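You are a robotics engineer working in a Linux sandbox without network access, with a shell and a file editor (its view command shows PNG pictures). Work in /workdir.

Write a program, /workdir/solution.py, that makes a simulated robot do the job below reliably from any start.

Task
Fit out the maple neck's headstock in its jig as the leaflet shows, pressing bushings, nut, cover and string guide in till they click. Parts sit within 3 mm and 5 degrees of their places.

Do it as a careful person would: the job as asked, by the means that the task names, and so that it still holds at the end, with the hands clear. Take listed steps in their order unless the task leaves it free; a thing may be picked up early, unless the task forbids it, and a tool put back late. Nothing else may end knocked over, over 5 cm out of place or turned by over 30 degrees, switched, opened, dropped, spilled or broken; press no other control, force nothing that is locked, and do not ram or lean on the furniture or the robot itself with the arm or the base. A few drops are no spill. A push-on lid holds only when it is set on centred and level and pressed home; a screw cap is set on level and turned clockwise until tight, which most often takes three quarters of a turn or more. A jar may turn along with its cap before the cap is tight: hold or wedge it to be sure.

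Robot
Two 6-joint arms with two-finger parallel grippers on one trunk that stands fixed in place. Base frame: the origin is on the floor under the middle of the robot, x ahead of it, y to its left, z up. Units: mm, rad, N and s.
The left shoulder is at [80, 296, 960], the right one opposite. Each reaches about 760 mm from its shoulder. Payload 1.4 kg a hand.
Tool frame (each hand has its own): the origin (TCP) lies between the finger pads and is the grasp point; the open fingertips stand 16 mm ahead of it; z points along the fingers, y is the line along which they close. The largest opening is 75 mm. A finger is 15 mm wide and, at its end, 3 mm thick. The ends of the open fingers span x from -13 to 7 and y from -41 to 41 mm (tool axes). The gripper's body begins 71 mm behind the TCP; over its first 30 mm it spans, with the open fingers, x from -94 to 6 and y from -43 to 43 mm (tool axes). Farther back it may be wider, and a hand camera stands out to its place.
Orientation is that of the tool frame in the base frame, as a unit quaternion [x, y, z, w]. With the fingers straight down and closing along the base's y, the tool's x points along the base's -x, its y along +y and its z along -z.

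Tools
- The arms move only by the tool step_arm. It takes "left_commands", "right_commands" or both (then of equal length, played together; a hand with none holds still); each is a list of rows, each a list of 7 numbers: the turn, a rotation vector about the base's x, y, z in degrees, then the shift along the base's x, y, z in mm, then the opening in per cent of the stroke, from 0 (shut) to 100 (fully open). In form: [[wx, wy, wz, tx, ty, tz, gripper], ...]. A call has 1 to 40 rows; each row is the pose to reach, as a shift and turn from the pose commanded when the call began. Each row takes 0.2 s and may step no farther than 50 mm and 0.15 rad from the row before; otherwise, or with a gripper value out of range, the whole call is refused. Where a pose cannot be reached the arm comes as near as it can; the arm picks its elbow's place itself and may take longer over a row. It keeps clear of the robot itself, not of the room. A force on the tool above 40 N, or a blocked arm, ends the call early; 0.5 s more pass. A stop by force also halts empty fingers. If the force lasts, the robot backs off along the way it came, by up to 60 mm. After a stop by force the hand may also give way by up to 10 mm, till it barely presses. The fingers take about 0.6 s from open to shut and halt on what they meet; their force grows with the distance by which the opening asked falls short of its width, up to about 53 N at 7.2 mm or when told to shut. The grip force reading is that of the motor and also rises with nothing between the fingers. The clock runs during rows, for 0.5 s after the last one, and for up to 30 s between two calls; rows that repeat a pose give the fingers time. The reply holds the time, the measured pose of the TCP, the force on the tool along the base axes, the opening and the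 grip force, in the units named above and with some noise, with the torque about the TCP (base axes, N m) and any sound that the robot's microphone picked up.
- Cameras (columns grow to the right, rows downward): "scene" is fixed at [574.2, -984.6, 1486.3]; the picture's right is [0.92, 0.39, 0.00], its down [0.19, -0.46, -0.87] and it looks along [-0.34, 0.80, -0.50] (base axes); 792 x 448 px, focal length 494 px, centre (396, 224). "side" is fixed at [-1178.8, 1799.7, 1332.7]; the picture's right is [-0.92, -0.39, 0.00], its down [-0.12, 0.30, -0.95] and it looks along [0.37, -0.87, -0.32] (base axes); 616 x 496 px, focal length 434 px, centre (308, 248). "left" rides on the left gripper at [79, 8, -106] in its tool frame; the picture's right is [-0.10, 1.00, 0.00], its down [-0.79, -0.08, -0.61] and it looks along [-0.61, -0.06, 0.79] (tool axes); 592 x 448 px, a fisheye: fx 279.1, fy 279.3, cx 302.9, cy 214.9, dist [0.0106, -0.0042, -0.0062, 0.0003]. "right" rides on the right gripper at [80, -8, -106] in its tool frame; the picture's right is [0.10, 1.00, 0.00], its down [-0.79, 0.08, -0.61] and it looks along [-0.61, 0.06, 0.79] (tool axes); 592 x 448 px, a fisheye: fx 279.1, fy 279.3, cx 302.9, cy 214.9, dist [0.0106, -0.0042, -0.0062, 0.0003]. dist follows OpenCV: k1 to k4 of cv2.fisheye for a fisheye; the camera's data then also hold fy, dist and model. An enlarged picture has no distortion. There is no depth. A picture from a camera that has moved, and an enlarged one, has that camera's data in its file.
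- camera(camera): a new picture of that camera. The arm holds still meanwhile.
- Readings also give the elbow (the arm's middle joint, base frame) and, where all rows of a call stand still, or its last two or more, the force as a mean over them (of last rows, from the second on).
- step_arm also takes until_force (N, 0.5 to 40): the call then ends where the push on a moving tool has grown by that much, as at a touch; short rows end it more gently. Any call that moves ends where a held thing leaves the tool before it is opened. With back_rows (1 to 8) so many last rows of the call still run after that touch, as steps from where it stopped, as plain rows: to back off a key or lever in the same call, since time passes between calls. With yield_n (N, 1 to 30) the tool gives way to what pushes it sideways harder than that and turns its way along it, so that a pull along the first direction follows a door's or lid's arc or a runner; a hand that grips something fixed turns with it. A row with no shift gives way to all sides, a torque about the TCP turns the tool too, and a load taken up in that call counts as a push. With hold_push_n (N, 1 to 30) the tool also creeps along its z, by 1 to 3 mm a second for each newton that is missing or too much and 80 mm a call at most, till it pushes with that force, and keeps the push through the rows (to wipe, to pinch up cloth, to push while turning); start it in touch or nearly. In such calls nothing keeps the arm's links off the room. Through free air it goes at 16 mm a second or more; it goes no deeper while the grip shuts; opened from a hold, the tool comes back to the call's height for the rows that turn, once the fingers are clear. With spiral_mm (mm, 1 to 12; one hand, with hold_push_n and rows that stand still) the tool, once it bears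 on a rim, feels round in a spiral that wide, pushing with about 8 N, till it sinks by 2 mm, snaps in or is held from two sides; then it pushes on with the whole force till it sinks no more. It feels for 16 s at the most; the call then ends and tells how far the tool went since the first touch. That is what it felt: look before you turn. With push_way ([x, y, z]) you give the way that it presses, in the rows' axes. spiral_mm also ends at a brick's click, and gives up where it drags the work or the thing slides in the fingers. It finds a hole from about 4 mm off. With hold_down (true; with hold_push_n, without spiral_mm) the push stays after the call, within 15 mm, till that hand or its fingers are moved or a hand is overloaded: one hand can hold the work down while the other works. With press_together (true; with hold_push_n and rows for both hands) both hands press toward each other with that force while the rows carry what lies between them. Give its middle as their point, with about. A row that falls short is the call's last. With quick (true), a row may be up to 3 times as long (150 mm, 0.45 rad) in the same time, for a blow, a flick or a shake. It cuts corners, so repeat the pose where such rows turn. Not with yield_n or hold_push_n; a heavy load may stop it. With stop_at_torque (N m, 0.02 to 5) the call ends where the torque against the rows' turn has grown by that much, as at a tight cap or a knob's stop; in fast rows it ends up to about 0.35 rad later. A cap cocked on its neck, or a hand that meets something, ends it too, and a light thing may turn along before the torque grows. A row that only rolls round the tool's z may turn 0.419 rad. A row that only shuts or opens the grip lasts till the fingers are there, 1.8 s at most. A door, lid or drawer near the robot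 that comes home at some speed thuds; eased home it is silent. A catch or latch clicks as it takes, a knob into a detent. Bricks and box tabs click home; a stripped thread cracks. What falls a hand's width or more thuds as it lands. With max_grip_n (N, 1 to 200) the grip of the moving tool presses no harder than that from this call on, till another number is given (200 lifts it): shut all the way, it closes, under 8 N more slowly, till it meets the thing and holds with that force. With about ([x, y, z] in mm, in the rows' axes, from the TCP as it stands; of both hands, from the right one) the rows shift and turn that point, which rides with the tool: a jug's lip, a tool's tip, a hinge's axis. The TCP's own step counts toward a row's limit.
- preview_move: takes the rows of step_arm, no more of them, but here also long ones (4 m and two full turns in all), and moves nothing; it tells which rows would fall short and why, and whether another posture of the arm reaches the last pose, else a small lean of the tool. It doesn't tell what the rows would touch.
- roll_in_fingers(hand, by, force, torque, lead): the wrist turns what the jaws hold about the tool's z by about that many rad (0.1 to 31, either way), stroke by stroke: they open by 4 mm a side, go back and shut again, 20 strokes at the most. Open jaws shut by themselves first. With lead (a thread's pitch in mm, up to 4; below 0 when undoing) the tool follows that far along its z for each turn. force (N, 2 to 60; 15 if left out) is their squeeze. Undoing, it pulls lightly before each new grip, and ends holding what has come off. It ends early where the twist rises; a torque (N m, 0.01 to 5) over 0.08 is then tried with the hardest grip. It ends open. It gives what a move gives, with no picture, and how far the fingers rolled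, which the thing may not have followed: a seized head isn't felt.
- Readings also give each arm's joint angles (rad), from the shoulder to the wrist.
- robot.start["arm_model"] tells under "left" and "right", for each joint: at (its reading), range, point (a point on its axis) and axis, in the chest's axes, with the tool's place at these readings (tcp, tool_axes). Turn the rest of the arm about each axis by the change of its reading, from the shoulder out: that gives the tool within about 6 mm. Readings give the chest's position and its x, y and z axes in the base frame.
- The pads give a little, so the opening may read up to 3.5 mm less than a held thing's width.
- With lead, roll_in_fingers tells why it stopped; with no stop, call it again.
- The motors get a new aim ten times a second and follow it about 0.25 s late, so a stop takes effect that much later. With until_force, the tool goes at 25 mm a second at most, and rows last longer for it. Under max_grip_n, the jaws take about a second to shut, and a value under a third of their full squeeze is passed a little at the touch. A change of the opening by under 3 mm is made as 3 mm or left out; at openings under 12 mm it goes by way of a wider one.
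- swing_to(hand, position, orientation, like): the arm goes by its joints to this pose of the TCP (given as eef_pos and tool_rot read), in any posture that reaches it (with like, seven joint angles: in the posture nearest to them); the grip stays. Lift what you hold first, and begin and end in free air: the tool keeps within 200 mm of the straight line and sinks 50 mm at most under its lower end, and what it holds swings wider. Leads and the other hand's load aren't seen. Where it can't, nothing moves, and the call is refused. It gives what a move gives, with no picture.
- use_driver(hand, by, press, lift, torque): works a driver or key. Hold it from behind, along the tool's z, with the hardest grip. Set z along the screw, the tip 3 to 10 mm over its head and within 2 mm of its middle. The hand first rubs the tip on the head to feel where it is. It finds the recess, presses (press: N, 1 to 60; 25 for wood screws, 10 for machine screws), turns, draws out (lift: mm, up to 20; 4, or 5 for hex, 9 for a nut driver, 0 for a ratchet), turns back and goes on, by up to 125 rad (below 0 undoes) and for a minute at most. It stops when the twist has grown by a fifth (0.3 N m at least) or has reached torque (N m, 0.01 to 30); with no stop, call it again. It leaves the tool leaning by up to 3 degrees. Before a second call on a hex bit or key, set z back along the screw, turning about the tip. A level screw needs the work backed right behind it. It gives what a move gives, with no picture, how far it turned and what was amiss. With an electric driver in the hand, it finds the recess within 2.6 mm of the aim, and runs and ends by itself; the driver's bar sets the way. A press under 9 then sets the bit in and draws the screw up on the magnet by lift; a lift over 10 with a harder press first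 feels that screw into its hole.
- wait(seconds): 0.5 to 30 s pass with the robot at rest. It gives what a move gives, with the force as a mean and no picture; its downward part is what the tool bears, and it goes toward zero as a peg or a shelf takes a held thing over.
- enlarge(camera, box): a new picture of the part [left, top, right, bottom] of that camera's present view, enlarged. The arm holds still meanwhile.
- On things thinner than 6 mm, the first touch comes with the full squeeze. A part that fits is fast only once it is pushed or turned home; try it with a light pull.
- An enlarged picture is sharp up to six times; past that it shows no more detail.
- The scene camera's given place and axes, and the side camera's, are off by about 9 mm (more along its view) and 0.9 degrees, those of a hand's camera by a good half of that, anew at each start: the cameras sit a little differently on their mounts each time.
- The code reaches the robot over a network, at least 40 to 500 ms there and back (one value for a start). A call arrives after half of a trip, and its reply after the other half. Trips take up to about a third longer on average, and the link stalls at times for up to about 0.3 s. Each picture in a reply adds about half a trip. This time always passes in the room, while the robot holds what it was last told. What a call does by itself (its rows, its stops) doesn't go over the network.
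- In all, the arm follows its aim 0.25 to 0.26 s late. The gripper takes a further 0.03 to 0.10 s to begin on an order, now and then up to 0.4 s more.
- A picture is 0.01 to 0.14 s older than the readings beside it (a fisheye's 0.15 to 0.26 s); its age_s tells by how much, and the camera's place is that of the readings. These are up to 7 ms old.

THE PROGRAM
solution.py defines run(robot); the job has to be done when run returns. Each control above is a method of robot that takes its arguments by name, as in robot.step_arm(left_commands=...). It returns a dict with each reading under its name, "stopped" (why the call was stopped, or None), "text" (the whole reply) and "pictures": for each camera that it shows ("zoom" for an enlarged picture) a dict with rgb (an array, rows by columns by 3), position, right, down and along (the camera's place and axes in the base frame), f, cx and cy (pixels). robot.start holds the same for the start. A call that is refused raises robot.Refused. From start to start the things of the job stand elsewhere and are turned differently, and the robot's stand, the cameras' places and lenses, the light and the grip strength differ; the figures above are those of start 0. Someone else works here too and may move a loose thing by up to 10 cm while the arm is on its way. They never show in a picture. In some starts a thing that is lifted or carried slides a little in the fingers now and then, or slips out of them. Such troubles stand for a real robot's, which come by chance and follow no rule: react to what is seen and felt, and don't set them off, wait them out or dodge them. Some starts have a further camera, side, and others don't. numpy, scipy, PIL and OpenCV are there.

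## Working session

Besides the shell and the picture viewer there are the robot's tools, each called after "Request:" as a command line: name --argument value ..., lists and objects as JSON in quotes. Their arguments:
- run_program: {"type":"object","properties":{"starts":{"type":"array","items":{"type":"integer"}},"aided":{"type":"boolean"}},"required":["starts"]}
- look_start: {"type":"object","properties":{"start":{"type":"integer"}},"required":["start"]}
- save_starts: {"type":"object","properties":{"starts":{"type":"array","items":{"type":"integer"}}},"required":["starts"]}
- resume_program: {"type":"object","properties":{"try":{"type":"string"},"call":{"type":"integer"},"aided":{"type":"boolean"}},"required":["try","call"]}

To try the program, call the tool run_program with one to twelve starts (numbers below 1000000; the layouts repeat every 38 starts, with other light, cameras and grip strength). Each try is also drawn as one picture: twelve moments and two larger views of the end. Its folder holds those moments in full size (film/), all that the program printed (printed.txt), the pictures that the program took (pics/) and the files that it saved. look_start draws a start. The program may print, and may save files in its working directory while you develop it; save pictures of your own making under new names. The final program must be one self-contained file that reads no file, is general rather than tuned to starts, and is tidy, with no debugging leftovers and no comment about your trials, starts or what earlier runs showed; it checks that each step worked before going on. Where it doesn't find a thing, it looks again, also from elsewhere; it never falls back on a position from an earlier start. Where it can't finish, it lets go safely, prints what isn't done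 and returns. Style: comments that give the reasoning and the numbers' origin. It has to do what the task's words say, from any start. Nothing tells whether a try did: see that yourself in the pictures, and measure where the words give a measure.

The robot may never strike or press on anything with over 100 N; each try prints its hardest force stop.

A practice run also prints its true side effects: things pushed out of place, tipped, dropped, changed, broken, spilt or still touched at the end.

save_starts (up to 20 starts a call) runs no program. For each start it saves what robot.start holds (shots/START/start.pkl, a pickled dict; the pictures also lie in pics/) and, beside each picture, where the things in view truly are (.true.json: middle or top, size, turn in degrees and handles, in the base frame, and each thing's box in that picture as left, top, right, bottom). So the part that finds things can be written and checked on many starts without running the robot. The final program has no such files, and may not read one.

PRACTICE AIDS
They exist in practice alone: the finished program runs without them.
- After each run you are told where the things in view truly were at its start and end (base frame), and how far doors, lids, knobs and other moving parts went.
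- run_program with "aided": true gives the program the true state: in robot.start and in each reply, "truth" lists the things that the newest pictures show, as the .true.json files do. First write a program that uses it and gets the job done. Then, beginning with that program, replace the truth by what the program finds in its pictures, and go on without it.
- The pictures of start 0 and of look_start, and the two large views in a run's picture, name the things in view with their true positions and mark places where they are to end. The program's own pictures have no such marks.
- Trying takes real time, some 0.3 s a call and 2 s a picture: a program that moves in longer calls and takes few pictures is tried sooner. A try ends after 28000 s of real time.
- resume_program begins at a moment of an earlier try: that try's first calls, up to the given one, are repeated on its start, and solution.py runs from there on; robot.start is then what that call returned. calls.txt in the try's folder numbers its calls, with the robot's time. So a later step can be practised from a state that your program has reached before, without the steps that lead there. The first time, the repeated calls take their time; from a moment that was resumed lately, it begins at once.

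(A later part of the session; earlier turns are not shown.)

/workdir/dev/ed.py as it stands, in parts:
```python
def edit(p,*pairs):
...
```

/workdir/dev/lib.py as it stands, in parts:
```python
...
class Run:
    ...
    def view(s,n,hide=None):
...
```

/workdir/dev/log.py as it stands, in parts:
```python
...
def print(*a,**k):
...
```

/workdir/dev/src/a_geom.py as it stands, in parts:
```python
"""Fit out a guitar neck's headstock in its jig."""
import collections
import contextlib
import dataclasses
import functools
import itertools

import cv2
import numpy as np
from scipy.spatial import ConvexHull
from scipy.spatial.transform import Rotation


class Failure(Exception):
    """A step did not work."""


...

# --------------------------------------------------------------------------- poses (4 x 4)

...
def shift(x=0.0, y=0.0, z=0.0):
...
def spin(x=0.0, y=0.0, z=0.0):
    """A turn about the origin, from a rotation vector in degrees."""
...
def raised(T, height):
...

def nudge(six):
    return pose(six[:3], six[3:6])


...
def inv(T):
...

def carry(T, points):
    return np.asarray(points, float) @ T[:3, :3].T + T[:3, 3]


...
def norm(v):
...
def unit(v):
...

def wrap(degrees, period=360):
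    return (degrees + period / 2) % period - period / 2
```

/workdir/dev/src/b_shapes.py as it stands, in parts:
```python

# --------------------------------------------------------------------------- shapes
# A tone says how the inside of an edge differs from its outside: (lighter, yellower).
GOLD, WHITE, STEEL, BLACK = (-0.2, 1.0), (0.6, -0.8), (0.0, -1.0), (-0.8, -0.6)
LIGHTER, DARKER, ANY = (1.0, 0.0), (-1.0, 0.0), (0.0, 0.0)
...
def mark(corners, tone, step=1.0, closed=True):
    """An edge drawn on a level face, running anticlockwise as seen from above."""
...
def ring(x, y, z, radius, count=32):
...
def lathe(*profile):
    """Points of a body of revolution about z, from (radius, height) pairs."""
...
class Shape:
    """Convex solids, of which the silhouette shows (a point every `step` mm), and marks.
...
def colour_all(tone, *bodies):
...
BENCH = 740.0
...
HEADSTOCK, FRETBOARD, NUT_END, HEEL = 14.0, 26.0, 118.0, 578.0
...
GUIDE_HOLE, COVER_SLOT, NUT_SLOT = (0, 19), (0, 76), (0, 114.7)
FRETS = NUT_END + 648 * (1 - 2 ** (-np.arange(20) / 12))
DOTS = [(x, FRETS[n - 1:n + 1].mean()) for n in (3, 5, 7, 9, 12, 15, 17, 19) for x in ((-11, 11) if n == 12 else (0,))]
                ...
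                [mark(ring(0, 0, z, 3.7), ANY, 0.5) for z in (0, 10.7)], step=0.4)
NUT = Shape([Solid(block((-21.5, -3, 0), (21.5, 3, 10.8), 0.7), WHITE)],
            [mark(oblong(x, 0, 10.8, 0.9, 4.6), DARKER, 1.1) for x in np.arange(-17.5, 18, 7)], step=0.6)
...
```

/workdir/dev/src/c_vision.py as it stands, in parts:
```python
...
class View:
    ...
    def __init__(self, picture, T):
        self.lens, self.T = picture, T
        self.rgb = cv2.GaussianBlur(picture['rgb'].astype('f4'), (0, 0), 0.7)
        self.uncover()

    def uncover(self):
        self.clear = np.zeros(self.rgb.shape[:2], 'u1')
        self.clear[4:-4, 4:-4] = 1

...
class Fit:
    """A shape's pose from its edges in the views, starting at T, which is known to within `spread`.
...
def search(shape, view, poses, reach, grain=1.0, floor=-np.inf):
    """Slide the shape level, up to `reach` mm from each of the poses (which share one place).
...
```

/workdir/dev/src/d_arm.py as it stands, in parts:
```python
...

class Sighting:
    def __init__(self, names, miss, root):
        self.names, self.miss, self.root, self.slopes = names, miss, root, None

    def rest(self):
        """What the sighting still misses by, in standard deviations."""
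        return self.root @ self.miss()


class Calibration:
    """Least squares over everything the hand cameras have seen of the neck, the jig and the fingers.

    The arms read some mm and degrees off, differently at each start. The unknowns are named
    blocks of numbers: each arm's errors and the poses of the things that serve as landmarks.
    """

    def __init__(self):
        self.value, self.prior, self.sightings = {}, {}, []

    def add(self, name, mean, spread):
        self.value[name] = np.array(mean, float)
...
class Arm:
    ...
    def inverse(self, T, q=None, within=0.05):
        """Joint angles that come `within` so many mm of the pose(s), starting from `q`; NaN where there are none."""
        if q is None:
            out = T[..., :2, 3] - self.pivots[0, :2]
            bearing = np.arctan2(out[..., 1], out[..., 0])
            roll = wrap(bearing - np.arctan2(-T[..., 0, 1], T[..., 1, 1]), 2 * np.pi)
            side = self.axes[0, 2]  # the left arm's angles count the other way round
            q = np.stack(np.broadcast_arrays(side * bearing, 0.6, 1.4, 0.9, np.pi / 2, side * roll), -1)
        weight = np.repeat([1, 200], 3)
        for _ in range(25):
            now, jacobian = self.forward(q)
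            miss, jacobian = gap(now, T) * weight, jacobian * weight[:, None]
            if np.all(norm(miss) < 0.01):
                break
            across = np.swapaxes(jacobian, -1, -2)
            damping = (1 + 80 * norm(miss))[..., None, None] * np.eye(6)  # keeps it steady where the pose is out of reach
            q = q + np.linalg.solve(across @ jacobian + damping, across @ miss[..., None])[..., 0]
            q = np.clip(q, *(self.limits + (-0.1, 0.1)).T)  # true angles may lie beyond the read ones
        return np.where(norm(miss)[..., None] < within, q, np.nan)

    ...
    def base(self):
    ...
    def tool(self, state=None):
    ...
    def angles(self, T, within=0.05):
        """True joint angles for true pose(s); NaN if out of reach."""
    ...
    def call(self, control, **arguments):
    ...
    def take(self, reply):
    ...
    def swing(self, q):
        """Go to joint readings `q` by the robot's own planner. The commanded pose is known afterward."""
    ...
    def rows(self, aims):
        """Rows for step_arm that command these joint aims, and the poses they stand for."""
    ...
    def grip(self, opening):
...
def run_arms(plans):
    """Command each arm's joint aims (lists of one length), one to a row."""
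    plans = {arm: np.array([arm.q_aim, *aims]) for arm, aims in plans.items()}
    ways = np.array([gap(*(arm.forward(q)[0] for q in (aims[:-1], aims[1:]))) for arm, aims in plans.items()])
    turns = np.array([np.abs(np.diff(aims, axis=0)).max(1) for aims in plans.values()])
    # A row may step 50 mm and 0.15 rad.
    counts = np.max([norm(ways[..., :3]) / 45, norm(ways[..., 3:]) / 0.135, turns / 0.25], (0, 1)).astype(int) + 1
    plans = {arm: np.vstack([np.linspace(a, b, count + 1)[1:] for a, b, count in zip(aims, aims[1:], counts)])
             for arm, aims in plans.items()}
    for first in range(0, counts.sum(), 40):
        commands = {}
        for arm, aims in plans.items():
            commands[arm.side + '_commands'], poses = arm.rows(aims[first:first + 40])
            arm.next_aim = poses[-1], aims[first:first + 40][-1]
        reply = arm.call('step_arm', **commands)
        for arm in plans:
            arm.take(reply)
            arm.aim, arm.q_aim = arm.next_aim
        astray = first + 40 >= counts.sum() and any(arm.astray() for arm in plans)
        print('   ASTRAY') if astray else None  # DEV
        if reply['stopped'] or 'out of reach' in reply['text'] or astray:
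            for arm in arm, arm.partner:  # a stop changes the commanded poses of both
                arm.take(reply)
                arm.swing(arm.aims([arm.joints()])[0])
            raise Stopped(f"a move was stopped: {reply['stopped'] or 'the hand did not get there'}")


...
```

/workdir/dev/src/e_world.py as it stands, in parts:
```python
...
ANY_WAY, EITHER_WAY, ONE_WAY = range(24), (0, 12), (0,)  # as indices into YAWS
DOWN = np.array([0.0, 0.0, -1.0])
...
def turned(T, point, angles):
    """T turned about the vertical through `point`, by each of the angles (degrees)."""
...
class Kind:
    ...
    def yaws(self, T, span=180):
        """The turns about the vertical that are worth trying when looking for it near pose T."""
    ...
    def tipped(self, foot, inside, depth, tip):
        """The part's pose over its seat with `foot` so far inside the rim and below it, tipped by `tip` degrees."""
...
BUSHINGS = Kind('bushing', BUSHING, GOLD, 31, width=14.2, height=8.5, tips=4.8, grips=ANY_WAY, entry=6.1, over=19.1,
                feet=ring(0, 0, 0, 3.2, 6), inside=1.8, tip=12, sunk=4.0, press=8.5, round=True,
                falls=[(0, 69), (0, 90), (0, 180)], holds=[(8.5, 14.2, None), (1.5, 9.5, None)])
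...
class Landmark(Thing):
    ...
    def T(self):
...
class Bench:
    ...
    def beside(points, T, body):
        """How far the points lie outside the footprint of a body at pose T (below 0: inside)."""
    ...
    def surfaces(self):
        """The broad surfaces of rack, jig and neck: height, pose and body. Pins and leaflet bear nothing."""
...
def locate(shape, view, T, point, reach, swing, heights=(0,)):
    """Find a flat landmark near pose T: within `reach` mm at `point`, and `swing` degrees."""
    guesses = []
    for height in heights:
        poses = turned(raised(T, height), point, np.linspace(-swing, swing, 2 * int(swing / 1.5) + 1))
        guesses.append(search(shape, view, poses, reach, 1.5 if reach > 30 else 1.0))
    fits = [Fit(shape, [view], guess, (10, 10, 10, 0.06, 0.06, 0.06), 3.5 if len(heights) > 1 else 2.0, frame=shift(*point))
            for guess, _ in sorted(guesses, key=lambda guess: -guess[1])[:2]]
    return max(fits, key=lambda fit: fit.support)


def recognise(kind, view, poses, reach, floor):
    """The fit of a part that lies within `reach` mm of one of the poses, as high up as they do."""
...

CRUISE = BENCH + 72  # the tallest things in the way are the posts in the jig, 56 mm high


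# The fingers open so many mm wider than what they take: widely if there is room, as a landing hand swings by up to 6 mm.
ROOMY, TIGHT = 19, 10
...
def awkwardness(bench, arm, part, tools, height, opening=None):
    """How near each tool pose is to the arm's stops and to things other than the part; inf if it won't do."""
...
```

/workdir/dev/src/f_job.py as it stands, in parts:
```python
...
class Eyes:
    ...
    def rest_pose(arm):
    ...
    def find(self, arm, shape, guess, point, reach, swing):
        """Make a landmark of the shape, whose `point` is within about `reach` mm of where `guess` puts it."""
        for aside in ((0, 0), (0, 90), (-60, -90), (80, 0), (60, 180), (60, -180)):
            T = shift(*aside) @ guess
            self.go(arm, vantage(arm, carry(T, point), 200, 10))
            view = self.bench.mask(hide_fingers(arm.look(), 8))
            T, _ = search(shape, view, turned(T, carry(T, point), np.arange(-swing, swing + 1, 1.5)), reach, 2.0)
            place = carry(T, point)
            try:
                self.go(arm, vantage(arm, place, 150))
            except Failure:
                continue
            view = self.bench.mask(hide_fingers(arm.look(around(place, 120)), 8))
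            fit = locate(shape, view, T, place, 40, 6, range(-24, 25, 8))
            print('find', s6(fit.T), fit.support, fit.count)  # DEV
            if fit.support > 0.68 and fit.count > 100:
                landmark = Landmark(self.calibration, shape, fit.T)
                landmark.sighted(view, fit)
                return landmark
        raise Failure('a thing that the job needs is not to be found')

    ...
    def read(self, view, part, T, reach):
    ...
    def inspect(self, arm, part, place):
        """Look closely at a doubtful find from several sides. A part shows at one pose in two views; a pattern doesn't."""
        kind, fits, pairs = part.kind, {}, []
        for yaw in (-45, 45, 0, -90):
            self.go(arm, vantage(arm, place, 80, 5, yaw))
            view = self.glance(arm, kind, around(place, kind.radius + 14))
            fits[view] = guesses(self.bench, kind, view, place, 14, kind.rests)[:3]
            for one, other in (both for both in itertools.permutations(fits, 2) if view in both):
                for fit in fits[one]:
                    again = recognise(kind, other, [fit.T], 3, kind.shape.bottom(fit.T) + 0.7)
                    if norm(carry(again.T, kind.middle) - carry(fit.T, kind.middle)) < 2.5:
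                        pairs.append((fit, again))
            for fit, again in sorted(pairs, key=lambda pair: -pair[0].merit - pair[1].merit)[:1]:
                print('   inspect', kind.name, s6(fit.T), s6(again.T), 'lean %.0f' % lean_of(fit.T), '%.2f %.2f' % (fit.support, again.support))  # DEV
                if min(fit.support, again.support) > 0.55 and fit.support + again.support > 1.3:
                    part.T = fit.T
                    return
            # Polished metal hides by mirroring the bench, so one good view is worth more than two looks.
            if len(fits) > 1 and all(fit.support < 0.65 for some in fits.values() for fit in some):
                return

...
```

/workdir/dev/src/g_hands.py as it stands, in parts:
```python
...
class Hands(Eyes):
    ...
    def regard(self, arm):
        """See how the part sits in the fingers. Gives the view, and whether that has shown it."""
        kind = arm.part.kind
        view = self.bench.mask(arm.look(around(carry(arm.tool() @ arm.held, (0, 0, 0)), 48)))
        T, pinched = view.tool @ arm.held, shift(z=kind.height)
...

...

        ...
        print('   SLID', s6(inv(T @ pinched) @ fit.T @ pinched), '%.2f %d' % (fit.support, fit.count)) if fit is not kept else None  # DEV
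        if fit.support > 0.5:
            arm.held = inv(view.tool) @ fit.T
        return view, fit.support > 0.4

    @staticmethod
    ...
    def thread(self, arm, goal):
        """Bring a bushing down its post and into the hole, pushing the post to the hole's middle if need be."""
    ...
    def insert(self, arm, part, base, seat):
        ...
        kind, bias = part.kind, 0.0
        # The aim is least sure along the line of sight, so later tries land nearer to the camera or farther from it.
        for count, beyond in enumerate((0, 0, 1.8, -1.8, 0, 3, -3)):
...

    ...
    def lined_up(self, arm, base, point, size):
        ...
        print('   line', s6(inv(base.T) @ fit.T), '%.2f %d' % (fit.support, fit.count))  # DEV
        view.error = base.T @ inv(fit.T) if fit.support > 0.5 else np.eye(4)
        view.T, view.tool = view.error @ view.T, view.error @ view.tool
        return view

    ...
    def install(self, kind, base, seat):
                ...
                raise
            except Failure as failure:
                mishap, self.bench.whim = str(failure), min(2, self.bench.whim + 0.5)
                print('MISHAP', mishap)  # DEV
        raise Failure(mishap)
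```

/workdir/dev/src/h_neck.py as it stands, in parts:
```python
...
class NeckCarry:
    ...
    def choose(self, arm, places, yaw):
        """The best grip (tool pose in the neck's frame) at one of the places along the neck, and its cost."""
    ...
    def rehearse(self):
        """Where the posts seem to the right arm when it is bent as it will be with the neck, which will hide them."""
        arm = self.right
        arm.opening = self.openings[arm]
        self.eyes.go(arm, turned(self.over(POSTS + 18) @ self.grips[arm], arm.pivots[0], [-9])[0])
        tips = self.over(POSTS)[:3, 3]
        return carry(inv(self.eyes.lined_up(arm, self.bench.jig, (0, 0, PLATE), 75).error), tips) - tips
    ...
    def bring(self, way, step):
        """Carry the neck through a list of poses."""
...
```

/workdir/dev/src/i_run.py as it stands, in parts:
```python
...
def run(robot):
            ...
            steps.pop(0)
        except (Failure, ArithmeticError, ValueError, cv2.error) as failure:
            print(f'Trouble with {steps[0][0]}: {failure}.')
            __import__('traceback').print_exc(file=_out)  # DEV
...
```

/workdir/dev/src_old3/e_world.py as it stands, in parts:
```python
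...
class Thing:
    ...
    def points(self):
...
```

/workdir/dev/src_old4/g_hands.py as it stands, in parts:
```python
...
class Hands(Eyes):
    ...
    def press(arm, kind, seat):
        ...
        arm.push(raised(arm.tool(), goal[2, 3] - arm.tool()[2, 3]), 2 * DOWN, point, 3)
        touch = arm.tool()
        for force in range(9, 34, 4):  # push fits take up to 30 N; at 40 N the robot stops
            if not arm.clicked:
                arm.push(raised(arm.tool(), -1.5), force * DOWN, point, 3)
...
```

```bash
cd /workdir && for s in 171 191; do awk '/checkpoint 6/{f=1} f' runs/056_start$s/dev.txt | grep -v "hint\|scan\|line\|base\|land [0-9]" | cut -c1-150 | head -48; echo; done
```

```text
== checkpoint 6 call 796
move string guide [420.19  31.6  743.74   0.02   0.04   1.45] cost 0.03 right [ 526.82 -272.08  777.11    0.13   -0.08  -43.53] True tilt 10 lean 0
   see string guide [420.18  32.15 743.74   0.01   0.05   1.45] 0.79 170
   grip [0.57 0.08 0.75] 10.2
   held [ 0.82  0.88  1.07 -0.41 -0.06  0.  ] 0.91 104
   land   [ 1.28 -0.1   2.85] [  0.12 -15.12  -0.02]
   touch  [-0.74 -0.97 -0.93] [ -0.21 -15.04   0.43]
   slide  [-1.82 -0.38 -1.3 ] [ -0.38 -15.03   0.09]
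   right  [-2.24 -0.43 -1.02] [ 0.11  0.39 -0.09]
   sink   [-1.32 -0.38 -0.88] [-0.09  0.32 -0.1 ]
   held [ 0.02  0.03  0.04  0.82 -0.36  0.  ] 0.90 104
   land   [ 0.95 -1.39  2.11] [-12.83  -7.31  -0.16]
   touch  [ 0.08 -1.7  -1.53] [-13.01  -7.59  -0.08]
   slide  [-1.41  0.17 -1.53] [-12.99  -7.41   0.2 ]
   right  [-2.01  1.13 -0.86] [ 0.29 -0.17  0.13]
   sink   [-1.27  0.03 -1.79] [0.15 0.17 0.03]
   held [-0.18 -0.22 -0.25 -0.12  0.07  0.  ] 0.87 103
   land   [-0.91  1.88  1.01] [13.02  7.45 -0.07]
   touch  [-0.78  3.4  -0.53] [13.02  7.08  0.14]
   slide  [ 0.03  2.17 -0.93] [13.25  7.4   0.14]
   right  [ 0.54  0.97 -0.85] [ 0.34 -0.54 -0.2 ]
   sink   [-0.73  2.49 -0.8 ] [0.59 0.01 0.03]
   held [ 0.02  0.12  0.09 -0.07 -0.07  0.  ] 0.87 104
   land   [ 0.02 -1.72  2.96] [-12.87  -7.49   0.1 ]
   touch  [-2.07 -2.85 -1.3 ] [-13.    -7.38   0.21]
   slide  [-2.78 -1.89 -1.34] [-13.49  -7.08   0.03]
   right  [-3.6  -0.69 -0.5 ] [0.02 0.56 0.12]
   sink   [-2.43 -1.88 -1.3 ] [-0.41  0.6  -0.02]
   held [-0.03 -0.14 -0.11 -0.63  0.48  0.  ] 0.89 103
   land   [ 2.28 -0.36  1.43] [ -0.1  -14.94  -0.01]
   touch  [ 0.32 -1.34 -1.06] [ -0.32 -14.73   0.1 ]
   slide  [-0.57 -1.16 -1.44] [ -0.51 -15.09  -0.02]
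   right  [-1.77 -0.58 -1.23] [-0.38 -0.17 -0.04]
   sink   [-0.04 -1.18 -1.3 ] [-0.35 -0.01 -0.14]
   held [-0.08 -0.07 -0.1   0.42 -0.38  0.  ] 0.82 102
   land   [1.16 0.54 1.45] [13.12 -7.12 -0.07]
   touch  [-1.16  0.71 -1.03] [12.98 -7.13 -0.21]
   slide  [-0.98 -0.32 -1.51] [12.91 -7.36 -0.27]
   right  [-1.28 -0.98 -1.15] [-0.01 -0.13 -0.15]
   sink   [-1.2   0.31 -1.34] [-0.18 -0.03  0.02]
   held [-0.09 -0.04 -0.09  0.23 -0.11  0.  ] 0.86 102
   land   [-0.54  1.29  2.07] [12.97  7.37  0.  ]
   touch  [-0.81  2.58 -0.98] [13.06  7.25  0.24]
   slide  [-0.14  1.44 -0.97] [13.21  7.33  0.1 ]
   right  [ 0.69  0.64 -0.78] [ 0.38 -0.53 -0.21]
   sink   [-0.31  1.89 -1.2 ] [ 0.12 -0.2   0.11]
MISHAP the string guide does not go in
   held [-0.01 -0.08 -0.06 -0.02 -0.04  0.  ] 0.98 103

== checkpoint 6 call 656
move string guide [463.85  23.61 743.79   0.     0.04   0.25] cost 0.13 right [ 564.08 -283.68  776.98   -0.01    0.    -44.64] True tilt 15 lean 0
   see string guide [463.49  23.59 743.79  -0.01   0.04   0.25] 0.83 166
   grip [-0.64 -0.25  0.15] 10.4
   held [  0.88   0.88   1.55  10.51 -10.09   0.  ] 0.76 98
MISHAP the string guide sits too far askew in the fingers
   held [ 0.02 -0.08 -0.04 -0.22  0.27 -0.  ] 0.71 100
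   inspect string guide [ 446.1  -254.1   742.93   22.04   74.54  -24.53] [ 446.08 -255.44  742.02   19.94   70.42  -24.89] lean 77 0.77 0.70
move string guide [ 446.1  -254.1   742.93   22.04   74.54  -24.53] cost 2.87 right [ 564.08 -283.68  776.98   -0.01    0.01   45.36] True tilt 67 lea
   see string guide [ 445.39 -254.61  742.93   21.41   74.71  -24.38] 0.76 190
   grip [-0.02 -1.27  0.44] 10.4
   held [-0.05  0.1   0.24 -0.05 -7.91 -0.  ] 0.98 57
   land   [0.94 1.79 1.91] [13.46 -7.39 -0.03]
   touch  [ 0.94  1.56 -0.84] [13.24 -7.34 -0.25]
   slide  [ 1.64  0.61 -3.98] [12.99 -7.77  0.28]
   right  [-0.94 -1.32 -5.49] [-0.02  0.59 -0.56]
   sink   [ 0.07 -0.14 -4.88] [-0.41  0.27 -0.21]
   seated string guide [ 0.67  0.79 -0.14 -0.29  0.15 -0.  ] 0.88 168
   seated string guide [ 0.46  0.69  0.01 -0.16 -0.04 -0.  ] 0.79 178
   #725 heard: snap
   press 9 [-0.17 -0.74 -4.46] True tilt 10
   seated string guide [ 0.53 -0.    0.08  0.08  0.09 -0.  ] 0.32 176
   seated string guide [ 0.08  0.03 -0.66  0.04  0.32 -0.  ] 0.77 335
== checkpoint 7 call 733
The headstock is fitted out.
calls 734 pics 179 real 894 s cpu 97 s
```

```bash
cd /workdir && cat dev/aimerr.py | head -40; cat > /tmp/a.py <<'E'
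exec(open('/workdir/dev/q.py').read())
r=Run('runs/056_start171')
who={x['n']:x for x in r.log['notes'] if x['kind']=='run'}
for n in range(797,872):
    rep=r.log['calls'][n-1][2]
    t=[x for x in rep.get('truth') or [] if 'guide' in x['name']]
    if n in who and who[n]['who'][2]=='enter' and who[n]['who'][1]=='push' or n not in who:
        print(n,who[n]['who'][1] if n in who else 'pic',[ {k:v for k,v in x.items() if k not in('name','box','size','boxes')} for x in t] if n==798 else [np.array([v for k,v in x.items() if isinstance(v,list) and len(v)==3][0])-(525,-283,786) for x in t],end=' ' if n in who else '\n')
E
python3 /tmp/a.py
```

```text
exec(open('/workdir/dev/q.py').read())
NAMES={'HEAD':('machine head',HEADS),'BUSHING':('bushing',BUSHINGS),'NUT':('nut',NUTS),'COVER':('cover',COVERS),'GUIDE':('guide',GUIDES)}
rows=[]
for d in sorted(sum([glob.glob('runs/%s*'%a) for a in sys.argv[1:]],[])):
    if '050_start47' in d: continue
    L=pickle.load(open(d+'/log.pkl','rb'));fits=[f for f in L['notes'] if f['kind']=='fit'];views={v['n']:v for v in L['views']}
    final={}
    for c in L['calls']:
        for t in c[2].get('truth') or []:
            if t.get('tilt',9)<3 and any(abs(t['centre'][2]-z)<0.6 and k in t['name'] for k,z in(('machine',777),('bushing',783),('nut',797),('cover',783),('guide',786))): final[t['name'],round(t['centre'][0]/6),round(t['centre'][1]/6)]=t
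    byview={}
    for f in fits: byview.setdefault(f['views'][-1],[]).append(f)
    prev=None
    for n,fs in byview.items():
        if fs[0]['shape'] not in NAMES or not fs[0]['a'] or len(fs)<11 or fs[10]['shape'] not in('NECK','JIG'): 
            prev=None;continue
        name,kind=NAMES[fs[0]['shape']];first=prev!=name;prev=name
        T0,T1,base=fs[0]['T0'],fs[1]['T'],fs[10]
        if fs[1]['support']<0.7 or base['support']<0.7: continue
        seats=[base['T']@s for s in (HEAD_SEATS if kind is HEADS else NECK_SEATS[kind])]
        seat=min(seats,key=lambda s:norm((s-T1)[:2,3]))
        mid=(kind.shape.points.min(0)+kind.shape.points.max(0))/2
        tr=[t for t in L['calls'][n-1][2].get('truth') or [] if name in t['name']]
        if not tr: continue
        t=max(tr,key=lambda t:t['centre'][2]);c=np.array(t['centre'])
        ends=[np.array(e['centre']) for e in final.values() if name in e['name']]
        if not ends: continue
        e=min(ends,key=lambda e:norm((e-c)[:2]))
        if norm((e-c)[:2])>9 or c[2]-e[2]<12: continue
        if kind.round: seat=seat@spin(z=yaw_of(inv(seat)@T1))
        ray=unit(carry(T1,mid)-views[n]['T'][:3,3]);out=unit(ray*(1,1,0));side=np.cross(DOWN,out)
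        err=lambda T:carry(T,mid)-carry(seat,mid)-(c-e)
        dl=(carry(T1,mid)-carry(T0,mid))@ray
        rows.append((name,first,dl,err(T0)@ray,err(T1)@ray,err(T1)@out,err(T1)@side,err(T1)[2],(err(T1)-dl*ray)@out,(err(T1)-dl*ray)[2],d[5:]))
for name,_ in NAMES.values():
  for first in (True,False):
    A=np.array([r[2:-1] for r in rows if r[0]==name and r[1]==first])
    if len(A)>2: print('%-13s'%name,'first' if first else 'later',len(A),' '.join('%s %.2f(%.2f)'%(k,m,s) for k,m,s in zip('dl prior_ray fit_ray out side z out0 z0'.split(),A.mean(0),A.std(0))),'slope %.2f'%np.polyfit(A[:,0],A[:,2],1)[0])
pickle.dump(rows,open('/tmp/rows.pkl','wb'))
798 pic [{'centre': [425.0, 23.0, 753.0], 'yaw': -90.0, 'tilt': 0, 'foot_top_z': [744.0, 763.0]}]
805 pic [array([-1.,  1., 27.])]
808 push [array([-4.,  2.,  8.])] 809 push [array([-4.,  2.,  8.])] 810 push [array([-2.,  1.,  8.])] 811 push [array([-2.,  1.,  8.])] 814 pic [array([-3., -1., 23.])]
817 push [array([-1.,  2.,  8.])] 818 push [array([-1.,  3.,  8.])] 819 push [array([-1.,  1.,  8.])] 820 push [array([-1.,  1.,  8.])] 823 pic [array([-2.,  1., 23.])]
828 push [array([3., 1., 8.])] 829 push [array([3., 0., 8.])] 830 push [array([3., 2., 8.])] 831 push [array([3., 2., 8.])] 834 pic [array([-2.,  1., 24.])]
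837 push [array([-5.,  2.,  8.])] 838 push [array([-5.,  2.,  8.])] 839 push [array([-5.,  0.,  8.])] 840 push [array([-5.,  0.,  8.])] 843 pic [array([ 1.,  0., 25.])]
848 push [array([-3.,  1.,  8.])] 849 push [array([-3.,  1.,  8.])] 850 push [array([-1., -1.,  8.])] 851 push [array([-1., -1.,  8.])] 854 pic [array([ 0., -1., 23.])]
859 push [array([0., 1., 8.])] 860 push [array([0., 0., 8.])] 861 push [array([2., 1., 8.])] 862 push [array([2., 1., 8.])] 865 pic [array([ 0.,  1., 22.])]
868 push [array([-2., -1.,  8.])] 869 push [array([-2., -1.,  8.])] 870 push [array([-2.,  2.,  8.])] 871 push [array([-2.,  2.,  8.])] 
```

```bash
cd /workdir && cat > dev/final.sh <<'E'
#!/bin/sh
cat /workdir/dev/src/*.py | grep -v '# DEV$' > /workdir/dev/final.py
E
sh dev/final.sh; wc -l dev/final.py; grep -n "DEV\|s6(\|print(" dev/final.py; for f in dev/src/*.py; do awk -v f=$(basename $f) 'length>120 && !/# DEV$/ {print f":"NR": "$0}' $f; done
cat > dev/unused.py <<'E'
import ast,re,collections
s=open('/workdir/dev/final.py').read();t=ast.parse(s)
loads=collections.Counter()
for n in ast.walk(t):
    if isinstance(n,ast.Name) and isinstance(n.ctx,ast.Load): loads[n.id]+=1
    if isinstance(n,ast.Attribute) and isinstance(n.ctx,ast.Load): loads[n.attr]+=1
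for n in ast.walk(t):
    if isinstance(n,(ast.FunctionDef,ast.ClassDef)) and not loads[n.name] and not n.name.startswith('__'): print('def',n.name)
    if isinstance(n,ast.Attribute) and isinstance(n.ctx,ast.Store) and not loads[n.attr]: print('attr',n.attr)
    if isinstance(n,ast.FunctionDef):
        L={x.id for x in ast.walk(n) if isinstance(x,ast.Name) and isinstance(x.ctx,ast.Load)}
        S={x.id for x in ast.walk(n) if isinstance(x,ast.Name) and isinstance(x.ctx,ast.Store)}|{a.arg for a in n.args.args}|{x.name for x in ast.walk(n) if isinstance(x,ast.ExceptHandler) and x.name}
        u=S-L-{'_','self'}
        if u: print('local',n.name,u)
for n in t.body:
    if isinstance(n,ast.Assign):
        for x in ast.walk(n.targets[0]):
            if isinstance(x,ast.Name) and not loads[x.id]: print('global',x.id)
E
python3 dev/unused.py
```

```text
2202 dev/final.py
2198:            print(f'Trouble with {steps[0][0]}: {failure}.')
2202:    print('Not done: ' + ', '.join(name for name, _ in steps) if steps else 'The headstock is fitted out.')
b_shapes.py:153: POST = Shape(colour_all(GOLD, lathe((2.9, 12), (2.9, 39.2), (2.1, 40))), [mark(ring(0, 0, 40, 2.1), ANY, 0.4)], step=0.4)
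b_shapes.py:154: BUSHING = Shape(colour_all(GOLD, lathe((7.1, 6.4), (7.1, 10.2), (6.6, 10.7)), lathe((4.4, 0), (4.75, 0.4), (4.75, 6.9))),
b_shapes.py:160: GUIDE = Shape(colour_all(ANY, lathe((6, 13.5), (6, 17.5), (4.5, 19)), lathe((3.5, 8), (3.5, 14)), lathe((2, 0), (2, 8.5))),
b_shapes.py:164: FINGER = [(14.3, -7.4, 5.85, 0, 2.8), (-12.4, -28.2, 5.7, 0.45, 7.6), (-46.7, -51.1, 5.9, 2.5, 21.6), (-72, -80, 6, 2.5, 33)]
d_arm.py:133:             damping = (1 + 80 * norm(miss))[..., None, None] * np.eye(6)  # keeps it steady where the pose is out of reach
d_arm.py:263:         """Whether the hand is far from where it should be: under a heavy push the robot may drop a command unannounced."""
e_world.py:37:         points += [(x, side * (opening / 2 + y), z) for x in np.linspace(x0, x1, 4) for y in (y0 - 4, y1) for side in (-1, 1)]
e_world.py:99: COVERS = Kind('truss rod cover', COVER, BLACK, 45, width=30, height=9.2, tips=6.8, grips=EITHER_WAY, entry=7.2, over=7.2,
e_world.py:179:         return np.max([np.where(self.beside(places, T, body) < 0, height, BENCH) for height, T, body in self.surfaces()], 0)
e_world.py:193:                     clear[low] = np.minimum(clear[low], np.maximum(above[low], self.beside(points[low], thing.T, body) / 6))
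e_world.py:217:     fits = [Fit(shape, [view], guess, (10, 10, 10, 0.06, 0.06, 0.06), 3.5 if len(heights) > 1 else 2.0, frame=shift(*point))
e_world.py:247:             fit = recognise(kind, view, turned(shift(*spot[:2], level) @ rest, spot, kind.yaws(rest)), reach, level + 0.7)
e_world.py:281: # The fingers open so many mm wider than what they take: widely if there is room, as a landing hand swings by up to 6 mm.
e_world.py:314:     return np.array([awkwardness(bench, arm, part, seat @ kind.tipped(foot, kind.inside, 0, kind.tip) @ grasps, seat[2, 3])
e_world.py:373:     """The moves for a part that has fallen over: it is taken with the hand tilted one way, and put down tilted the other.
f_job.py:151:         """Look closely at a doubtful find from several sides. A part shows at one pose in two views; a pattern doesn't."""
g_hands.py:199:             elif norm(off[:2]) < 5 and (kind is not BUSHINGS or self.thread(arm, goal)):  # farther out, it is beside its post
g_hands.py:239:         touch, way = arm.tool(), DOWN + 0.1 * unit((top[:3, 3] - arm.pivots[0]) * (1, 1, 0))  # slanting eases the joints
g_hands.py:258:             fit = max(fit, locate(base.shape, view, base.T, carry(base.T, point), 12, 0), key=lambda other: other.support)
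h_neck.py:26:             plans[self.roll] = self.choose(self.right, (135, 128, 160), 90), self.choose(self.left, (480, 440, 400), -90)
h_neck.py:44:         grid = np.array(list(itertools.product(places, range(-10, 41, 5))))  # farther tilted, the camera would meet the posts
h_neck.py:86:         """The neck's pose T, rolled as far as the arm needs to reach its grip. On the bench there is no room to roll."""
h_neck.py:87:         poses = np.array([T @ shift(z=18) @ spin(y=-roll) @ shift(z=-18) for roll in range(19 if T[2, 3] > BENCH + 15 else 1)])
h_neck.py:135:             self.bring([self.over(self.HIGH, 0, 10, aside, 8), self.over(self.HIGH, -3, 10, -9, 8), self.over(self.HIGH, -3, 10, -5)], 3)
h_neck.py:149:             self.bring([self.over(height + up, 0, back, -6) for up, back in ((11, 0), (11, 14), (11, 14), (11, 0), (0, 0))], 4)
h_neck.py:159:         arm, rows = self.right, 21 * np.sin(np.radians(self.roll))  # the near holes lie so much lower, the far ones higher
h_neck.py:180:         # The collars are 7 mm high and leave under 1 mm of play. Strokes to and fro pass the place where the neck drops.
local lower_neck {'failure'}
```

```bash
cd /workdir && cp -r dev/src dev/src_old11 && cat > /tmp/e.py <<'E'
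exec(open('/workdir/dev/ed.py').read())
edit('a_geom.py',
('"""Fit out a guitar neck\'s headstock in its jig."""\n','''"""Fit out a guitar neck's headstock in its jig.

The leaflet's order: six machine heads into the jig's pockets, the neck over their posts, and then
six bushings, the nut, the truss rod cover and the string guide, each pressed in till it clicks.

The fits leave well under 1 mm of play, and the arms read some mm and degrees off. So:
- Things are found by fitting models of their edges to enlarged pictures from the hand cameras.
- The same fits calibrate the arms, and every command makes up for the joints' friction.
- Before a part goes in, one picture shows it in the fingers together with its hole. It enters
  tipped, so that the hole's wall lines it up, and it is pressed home with the fingertips.
- Each step is checked. A part that was moved, has slipped or has fallen is looked for and taken anew.

Units are mm, N and rad; named tilts, yaws and rolls are in degrees. Poses are 4 x 4 matrices in the
base frame, unless another frame is named.
"""
'''),
("poses (4 x 4)","poses"),
('''def wrap(degrees, period=360):
    return (degrees + period / 2) % period - period / 2
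''','''def wrap(angle):
    return (angle + np.pi) % (2 * np.pi) - np.pi
'''),
('def nudge(six):\n','def nudge(six):\n    """The pose made of a shift and a rotation vector; the inverse of `six_of`."""\n'),
('def carry(T, points):\n','def carry(T, points):\n    """Points given in the frame T, as seen from outside it."""\n'))
edit('b_shapes.py',
("# --------------------------------------------------------------------------- shapes\n","# --------------------------------------------------------------------------- shapes\n\n"),
(("POST = Shape(","NUT = Shape("),'''POST = Shape(colour_all(GOLD, lathe((2.9, 12), (2.9, 39.2), (2.1, 40))),  # a machine head's, in that one's frame
             [mark(ring(0, 0, 40, 2.1), ANY, 0.4)], step=0.4)
BUSHING = Shape(colour_all(GOLD, lathe((7.1, 6.4), (7.1, 10.2), (6.6, 10.7)),
                           lathe((4.4, 0), (4.75, 0.4), (4.75, 6.9))),
                [mark(ring(0, 0, z, 3.7), ANY, 0.5) for z in (0, 10.7)], step=0.4)
'''),
("lathe((3.5, 8), (3.5, 14)), lathe((2, 0), (2, 8.5))),","lathe((3.5, 8), (3.5, 14)),\n                         lathe((2, 0), (2, 8.5))),"),
("(-12.4, -28.2, 5.7, 0.45, 7.6), (-46.7","(-12.4, -28.2, 5.7, 0.45, 7.6),\n          (-46.7"),
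("FRETS = NUT_END + 648 * (1 - 2 ** (-np.arange(20) / 12))","FRETS = NUT_END + 648 * (1 - 2 ** (-np.arange(20) / 12))  # the usual scale of 648 mm"))
edit('c_vision.py',
('''        self.rgb = cv2.GaussianBlur(picture['rgb'].astype('f4'), (0, 0), 0.7)
        self.uncover()
''','''        self.rgb = cv2.GaussianBlur(picture['rgb'].astype('f4'), (0, 0), 0.7)
        self.arm = self.state = self.tool = self.width = None  # the arm that took it, and how that stood
        self.error = np.eye(4)  # the correction that has been made to T and to the tool's pose
        self.clear = None
        self.uncover()
'''))
edit('d_arm.py',
("differently at each start.","differently each time."),
("class Sighting:\n",'class Sighting:\n    """One measurement: the names of the unknowns that it bears on, what it misses by, and its weight."""\n\n'),
("T[..., 1, 1]), 2 * np.pi)","T[..., 1, 1]))"),
("            damping = (1 + 80 * norm(miss))[..., None, None] * np.eye(6)  # keeps it steady where the pose is out of reach\n",
 "            damping = (1 + 80 * norm(miss))[..., None, None] * np.eye(6)  # steadies it where the pose is out of reach\n"),
('"""Whether the hand is far from where it should be: under a heavy push the robot may drop a command unannounced."""',
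 '"""Whether the hand is far from where it should be. Under a heavy push the robot may drop a command."""'),
(("        commands = {}\n","        astray = first"),'''        commands, ends = {}, {}
        for arm, aims in plans.items():
            commands[arm.side + '_commands'], poses = arm.rows(aims[first:first + 40])
            ends[arm] = poses[-1], aims[first:first + 40][-1]
        reply = arm.call('step_arm', **commands)
        for arm in plans:
            arm.take(reply)
            arm.aim, arm.q_aim = ends[arm]
'''),
("    for first in range(0, counts.sum(), 40):\n","    for first in range(0, counts.sum(), 40):  # a call takes 40 rows\n"))
edit('e_world.py',
("        points += [(x, side * (opening / 2 + y), z) for x in np.linspace(x0, x1, 4) for y in (y0 - 4, y1) for side in (-1, 1)]",
 "        points += [(x, side * (opening / 2 + y), z)\n                   for x in np.linspace(x0, x1, 4) for y in (y0 - 4, y1) for side in (-1, 1)]"),
('''grips=EITHER_WAY, entry=7.2, over=7.2,
              feet=oblong''','''grips=EITHER_WAY, entry=7.2,
              over=7.2, feet=oblong'''),
("        return np.max([np.where(self.beside(places, T, body) < 0, height, BENCH) for height, T, body in self.surfaces()], 0)",
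 "        return np.max([np.where(self.beside(places, T, body) < 0, height, BENCH)\n                       for height, T, body in self.surfaces()], 0)"),
("                    clear[low] = np.minimum(clear[low], np.maximum(above[low], self.beside(points[low], thing.T, body) / 6))",
 "                    beside = self.beside(points[low], thing.T, body) / 6\n                    clear[low] = np.minimum(clear[low], np.maximum(above[low], beside))"),
(("    guesses = []\n    for height in heights","    return max(fits, key=lambda fit: fit.support)"),
'''    found = []
    for height in heights:
        poses = turned(raised(T, height), point, np.linspace(-swing, swing, 2 * int(swing / 1.5) + 1))
        found.append(search(shape, view, poses, reach, 1.5 if reach > 30 else 1.0))
    spread, slack = (10, 10, 10, 0.06, 0.06, 0.06), 3.5 if len(heights) > 1 else 2.0
    fits = [Fit(shape, [view], guess, spread, slack, frame=shift(*point))
            for guess, _ in sorted(found, key=lambda guess: -guess[1])[:2]]
'''),
("            fit = recognise(kind, view, turned(shift(*spot[:2], level) @ rest, spot, kind.yaws(rest)), reach, level + 0.7)",
 "            poses = turned(shift(*spot[:2], level) @ rest, spot, kind.yaws(rest))\n            fit = recognise(kind, view, poses, reach, level + 0.7)"),
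("56 mm high\n\n\n# The fingers open so many mm wider than what they take: widely if there is room, as a landing hand swings by up to 6 mm.",
 "56 mm high\n# The fingers open so many mm wider than what they take: widely if there is room, as a landing hand swings by 6 mm."),
("    return np.array([awkwardness(bench, arm, part, seat @ kind.tipped(foot, kind.inside, 0, kind.tip) @ grasps, seat[2, 3])\n                     for foot in kind.feet])",
 "    poses = [seat @ kind.tipped(foot, kind.inside, 0, kind.tip) for foot in kind.feet]\n    return np.array([awkwardness(bench, arm, part, T @ grasps, seat[2, 3]) for T in poses])"),
('"""The moves for a part that has fallen over: it is taken with the hand tilted one way, and put down tilted the other.',
 '"""The moves for a fallen part: it is taken with the hand tilted one way, and put down tilted the other.'))
edit('f_job.py',
('"""Look closely at a doubtful find from several sides. A part shows at one pose in two views; a pattern doesn\'t."""',
 '"""Look at a doubtful find from several sides. A part shows at one pose in two views; a pattern doesn\'t."""'),
("            # Polished metal hides by mirroring the bench, so one good view is worth more than two looks.\n",
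 "            # From some sides, polished metal hides by mirroring the bench. So one good view earns more looks.\n"))
edit('g_hands.py',
("so later tries land nearer to the camera or farther from it.","so later landings are nearer to the camera or farther off."),
("            elif norm(off[:2]) < 5 and (kind is not BUSHINGS or self.thread(arm, goal)):  # farther out, it is beside its post\n",
 "            elif norm(off[:2]) < 5 and (kind is not BUSHINGS or self.thread(arm, goal)):  # or it is beside its post\n"),
("        touch, way = arm.tool(), DOWN + 0.1 * unit((top[:3, 3] - arm.pivots[0]) * (1, 1, 0))  # slanting eases the joints\n",
 "        touch = arm.tool()\n        way = DOWN + 0.1 * unit((top[:3, 3] - arm.pivots[0]) * (1, 1, 0))  # slanting outward eases the joints\n"),
("            fit = max(fit, locate(base.shape, view, base.T, carry(base.T, point), 12, 0), key=lambda other: other.support)\n",
 "            wider = locate(base.shape, view, base.T, carry(base.T, point), 12, 0)\n            fit = max(fit, wider, key=lambda other: other.support)\n"),
("        view.error = base.T @ inv(fit.T) if fit.support > 0.5 else np.eye(4)\n        view.T, view.tool = view.error @ view.T, view.error @ view.tool\n",
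 "        if fit.support > 0.5:\n            view.error = base.T @ inv(fit.T)\n            view.T, view.tool = view.error @ view.T, view.error @ view.tool\n"))
edit('h_neck.py',
("            plans[self.roll] = self.choose(self.right, (135, 128, 160), 90), self.choose(self.left, (480, 440, 400), -90)\n",
 "            plans[self.roll] = (self.choose(self.right, (135, 128, 160), 90),\n                                self.choose(self.left, (480, 440, 400), -90))\n"),
("        grid = np.array(list(itertools.product(places, range(-10, 41, 5))))  # farther tilted, the camera would meet the posts\n",
 "        tilts = range(-10, 41, 5)  # farther tilted, the camera would meet the posts\n        grid = np.array(list(itertools.product(places, tilts)))\n"),
('''        """The neck's pose T, rolled as far as the arm needs to reach its grip. On the bench there is no room to roll."""
        poses = np.array([T @ shift(z=18) @ spin(y=-roll) @ shift(z=-18) for roll in range(19 if T[2, 3] > BENCH + 15 else 1)])
''','''        """The neck's pose T, rolled as far as the arm needs to reach its grip."""
        rolls = range(19) if T[2, 3] > BENCH + 15 else [0]  # on the bench there is no room to roll
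        poses = np.array([T @ shift(z=18) @ spin(y=-roll) @ shift(z=-18) for roll in rolls])
'''),
("            self.bring([self.over(self.HIGH, 0, 10, aside, 8), self.over(self.HIGH, -3, 10, -9, 8), self.over(self.HIGH, -3, 10, -5)], 3)\n",
 "            self.bring([self.over(self.HIGH, 0, 10, aside, 8), self.over(self.HIGH, -3, 10, -9, 8),\n                        self.over(self.HIGH, -3, 10, -5)], 3)\n"),
('''        arm = self.right
        for count in range(1, 13):
            self.bring([self.over(height + up, 0, back, -6) for up, back in ((11, 0), (11, 14), (11, 14), (11, 0), (0, 0))], 4)
''','''        arm, loop = self.right, ((11, 0), (11, 14), (11, 14), (11, 0), (0, 0))
        for count in range(1, 13):
            self.bring([self.over(height + up, 0, back, -6) for up, back in loop], 4)
'''),
("        arm, rows = self.right, 21 * np.sin(np.radians(self.roll))  # the near holes lie so much lower, the far ones higher\n",
 "        arm = self.right\n        rows = 21 * np.sin(np.radians(self.roll))  # the near holes lie so much lower, the far ones higher\n"),
("        # The collars are 7 mm high and leave under 1 mm of play. Strokes to and fro pass the place where the neck drops.\n",
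 "        # The collars are 7 mm high and leave under 1 mm of play. Strokes to and fro pass the place where it drops.\n"))
edit('i_run.py',
("            except Failure as failure:\n                print('MISHAP', failure)  # DEV\n","            except Failure:\n                print('MISHAP', __import__('sys').exc_info()[1])  # DEV\n"),
('''            except Failure:
                arm.swing(arm.angles(self.rest_pose(arm)))
''','''            except Failure:
                with contextlib.suppress(Failure):
                    arm.swing(arm.angles(self.rest_pose(arm)))
'''),
("        except (Failure, ArithmeticError, ValueError, cv2.error) as failure:\n","        except Exception as failure:  # whatever has gone wrong, the hands must be freed\n"))
E
python3 /tmp/e.py; sh dev/final.sh; awk 'length>120 {print NR": "$0}' dev/final.py; python3 dev/unused.py; grep -n "wrap(" dev/final.py; grep -n -i "start\b.*#\|#.*\bstarts\?\b\|#.*\btr\(y\|ies\|ial\)" dev/final.py; python3 -c "import runpy;runpy.run_path('dev/final.py')"; sed -n '/^def run_arms/,/^def hide_fingers/p' dev/final.py
```

```text
119:def wrap(angle):
628:            roll = wrap(bearing - np.arctan2(-T[..., 0, 1], T[..., 1, 1]))
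def run_arms(plans):
    """Command each arm's joint aims (lists of one length), one to a row."""
    plans = {arm: np.array([arm.q_aim, *aims]) for arm, aims in plans.items()}
    ways = np.array([gap(*(arm.forward(q)[0] for q in (aims[:-1], aims[1:]))) for arm, aims in plans.items()])
    turns = np.array([np.abs(np.diff(aims, axis=0)).max(1) for aims in plans.values()])
    # A row may step 50 mm and 0.15 rad.
    counts = np.max([norm(ways[..., :3]) / 45, norm(ways[..., 3:]) / 0.135, turns / 0.25], (0, 1)).astype(int) + 1
    plans = {arm: np.vstack([np.linspace(a, b, count + 1)[1:] for a, b, count in zip(aims, aims[1:], counts)])
             for arm, aims in plans.items()}
    for first in range(0, counts.sum(), 40):  # a call takes 40 rows
        commands, ends = {}, {}
        for arm, aims in plans.items():
            commands[arm.side + '_commands'], poses = arm.rows(aims[first:first + 40])
            ends[arm] = poses[-1], aims[first:first + 40][-1]
        reply = arm.call('step_arm', **commands)
        for arm in plans:
            arm.take(reply)
            arm.aim, arm.q_aim = ends[arm]
        astray = first + 40 >= counts.sum() and any(arm.astray() for arm in plans)
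        if reply['stopped'] or 'out of reach' in reply['text'] or astray:
            for arm in arm, arm.partner:  # a stop changes the commanded poses of both
                arm.take(reply)
                arm.swing(arm.aims([arm.joints()])[0])
            raise Stopped(f"a move was stopped: {reply['stopped'] or 'the hand did not get there'}")


def hide_fingers(view, margin=1.5):
```

```bash
cd /workdir && sh dev/final.sh && cp dev/final.py solution.py && cp solution.py dev/final_v1.py && grep -c "" solution.py && grep -n "open(\|truth\|pickle\|__import__" solution.py
```

```text
2240
```

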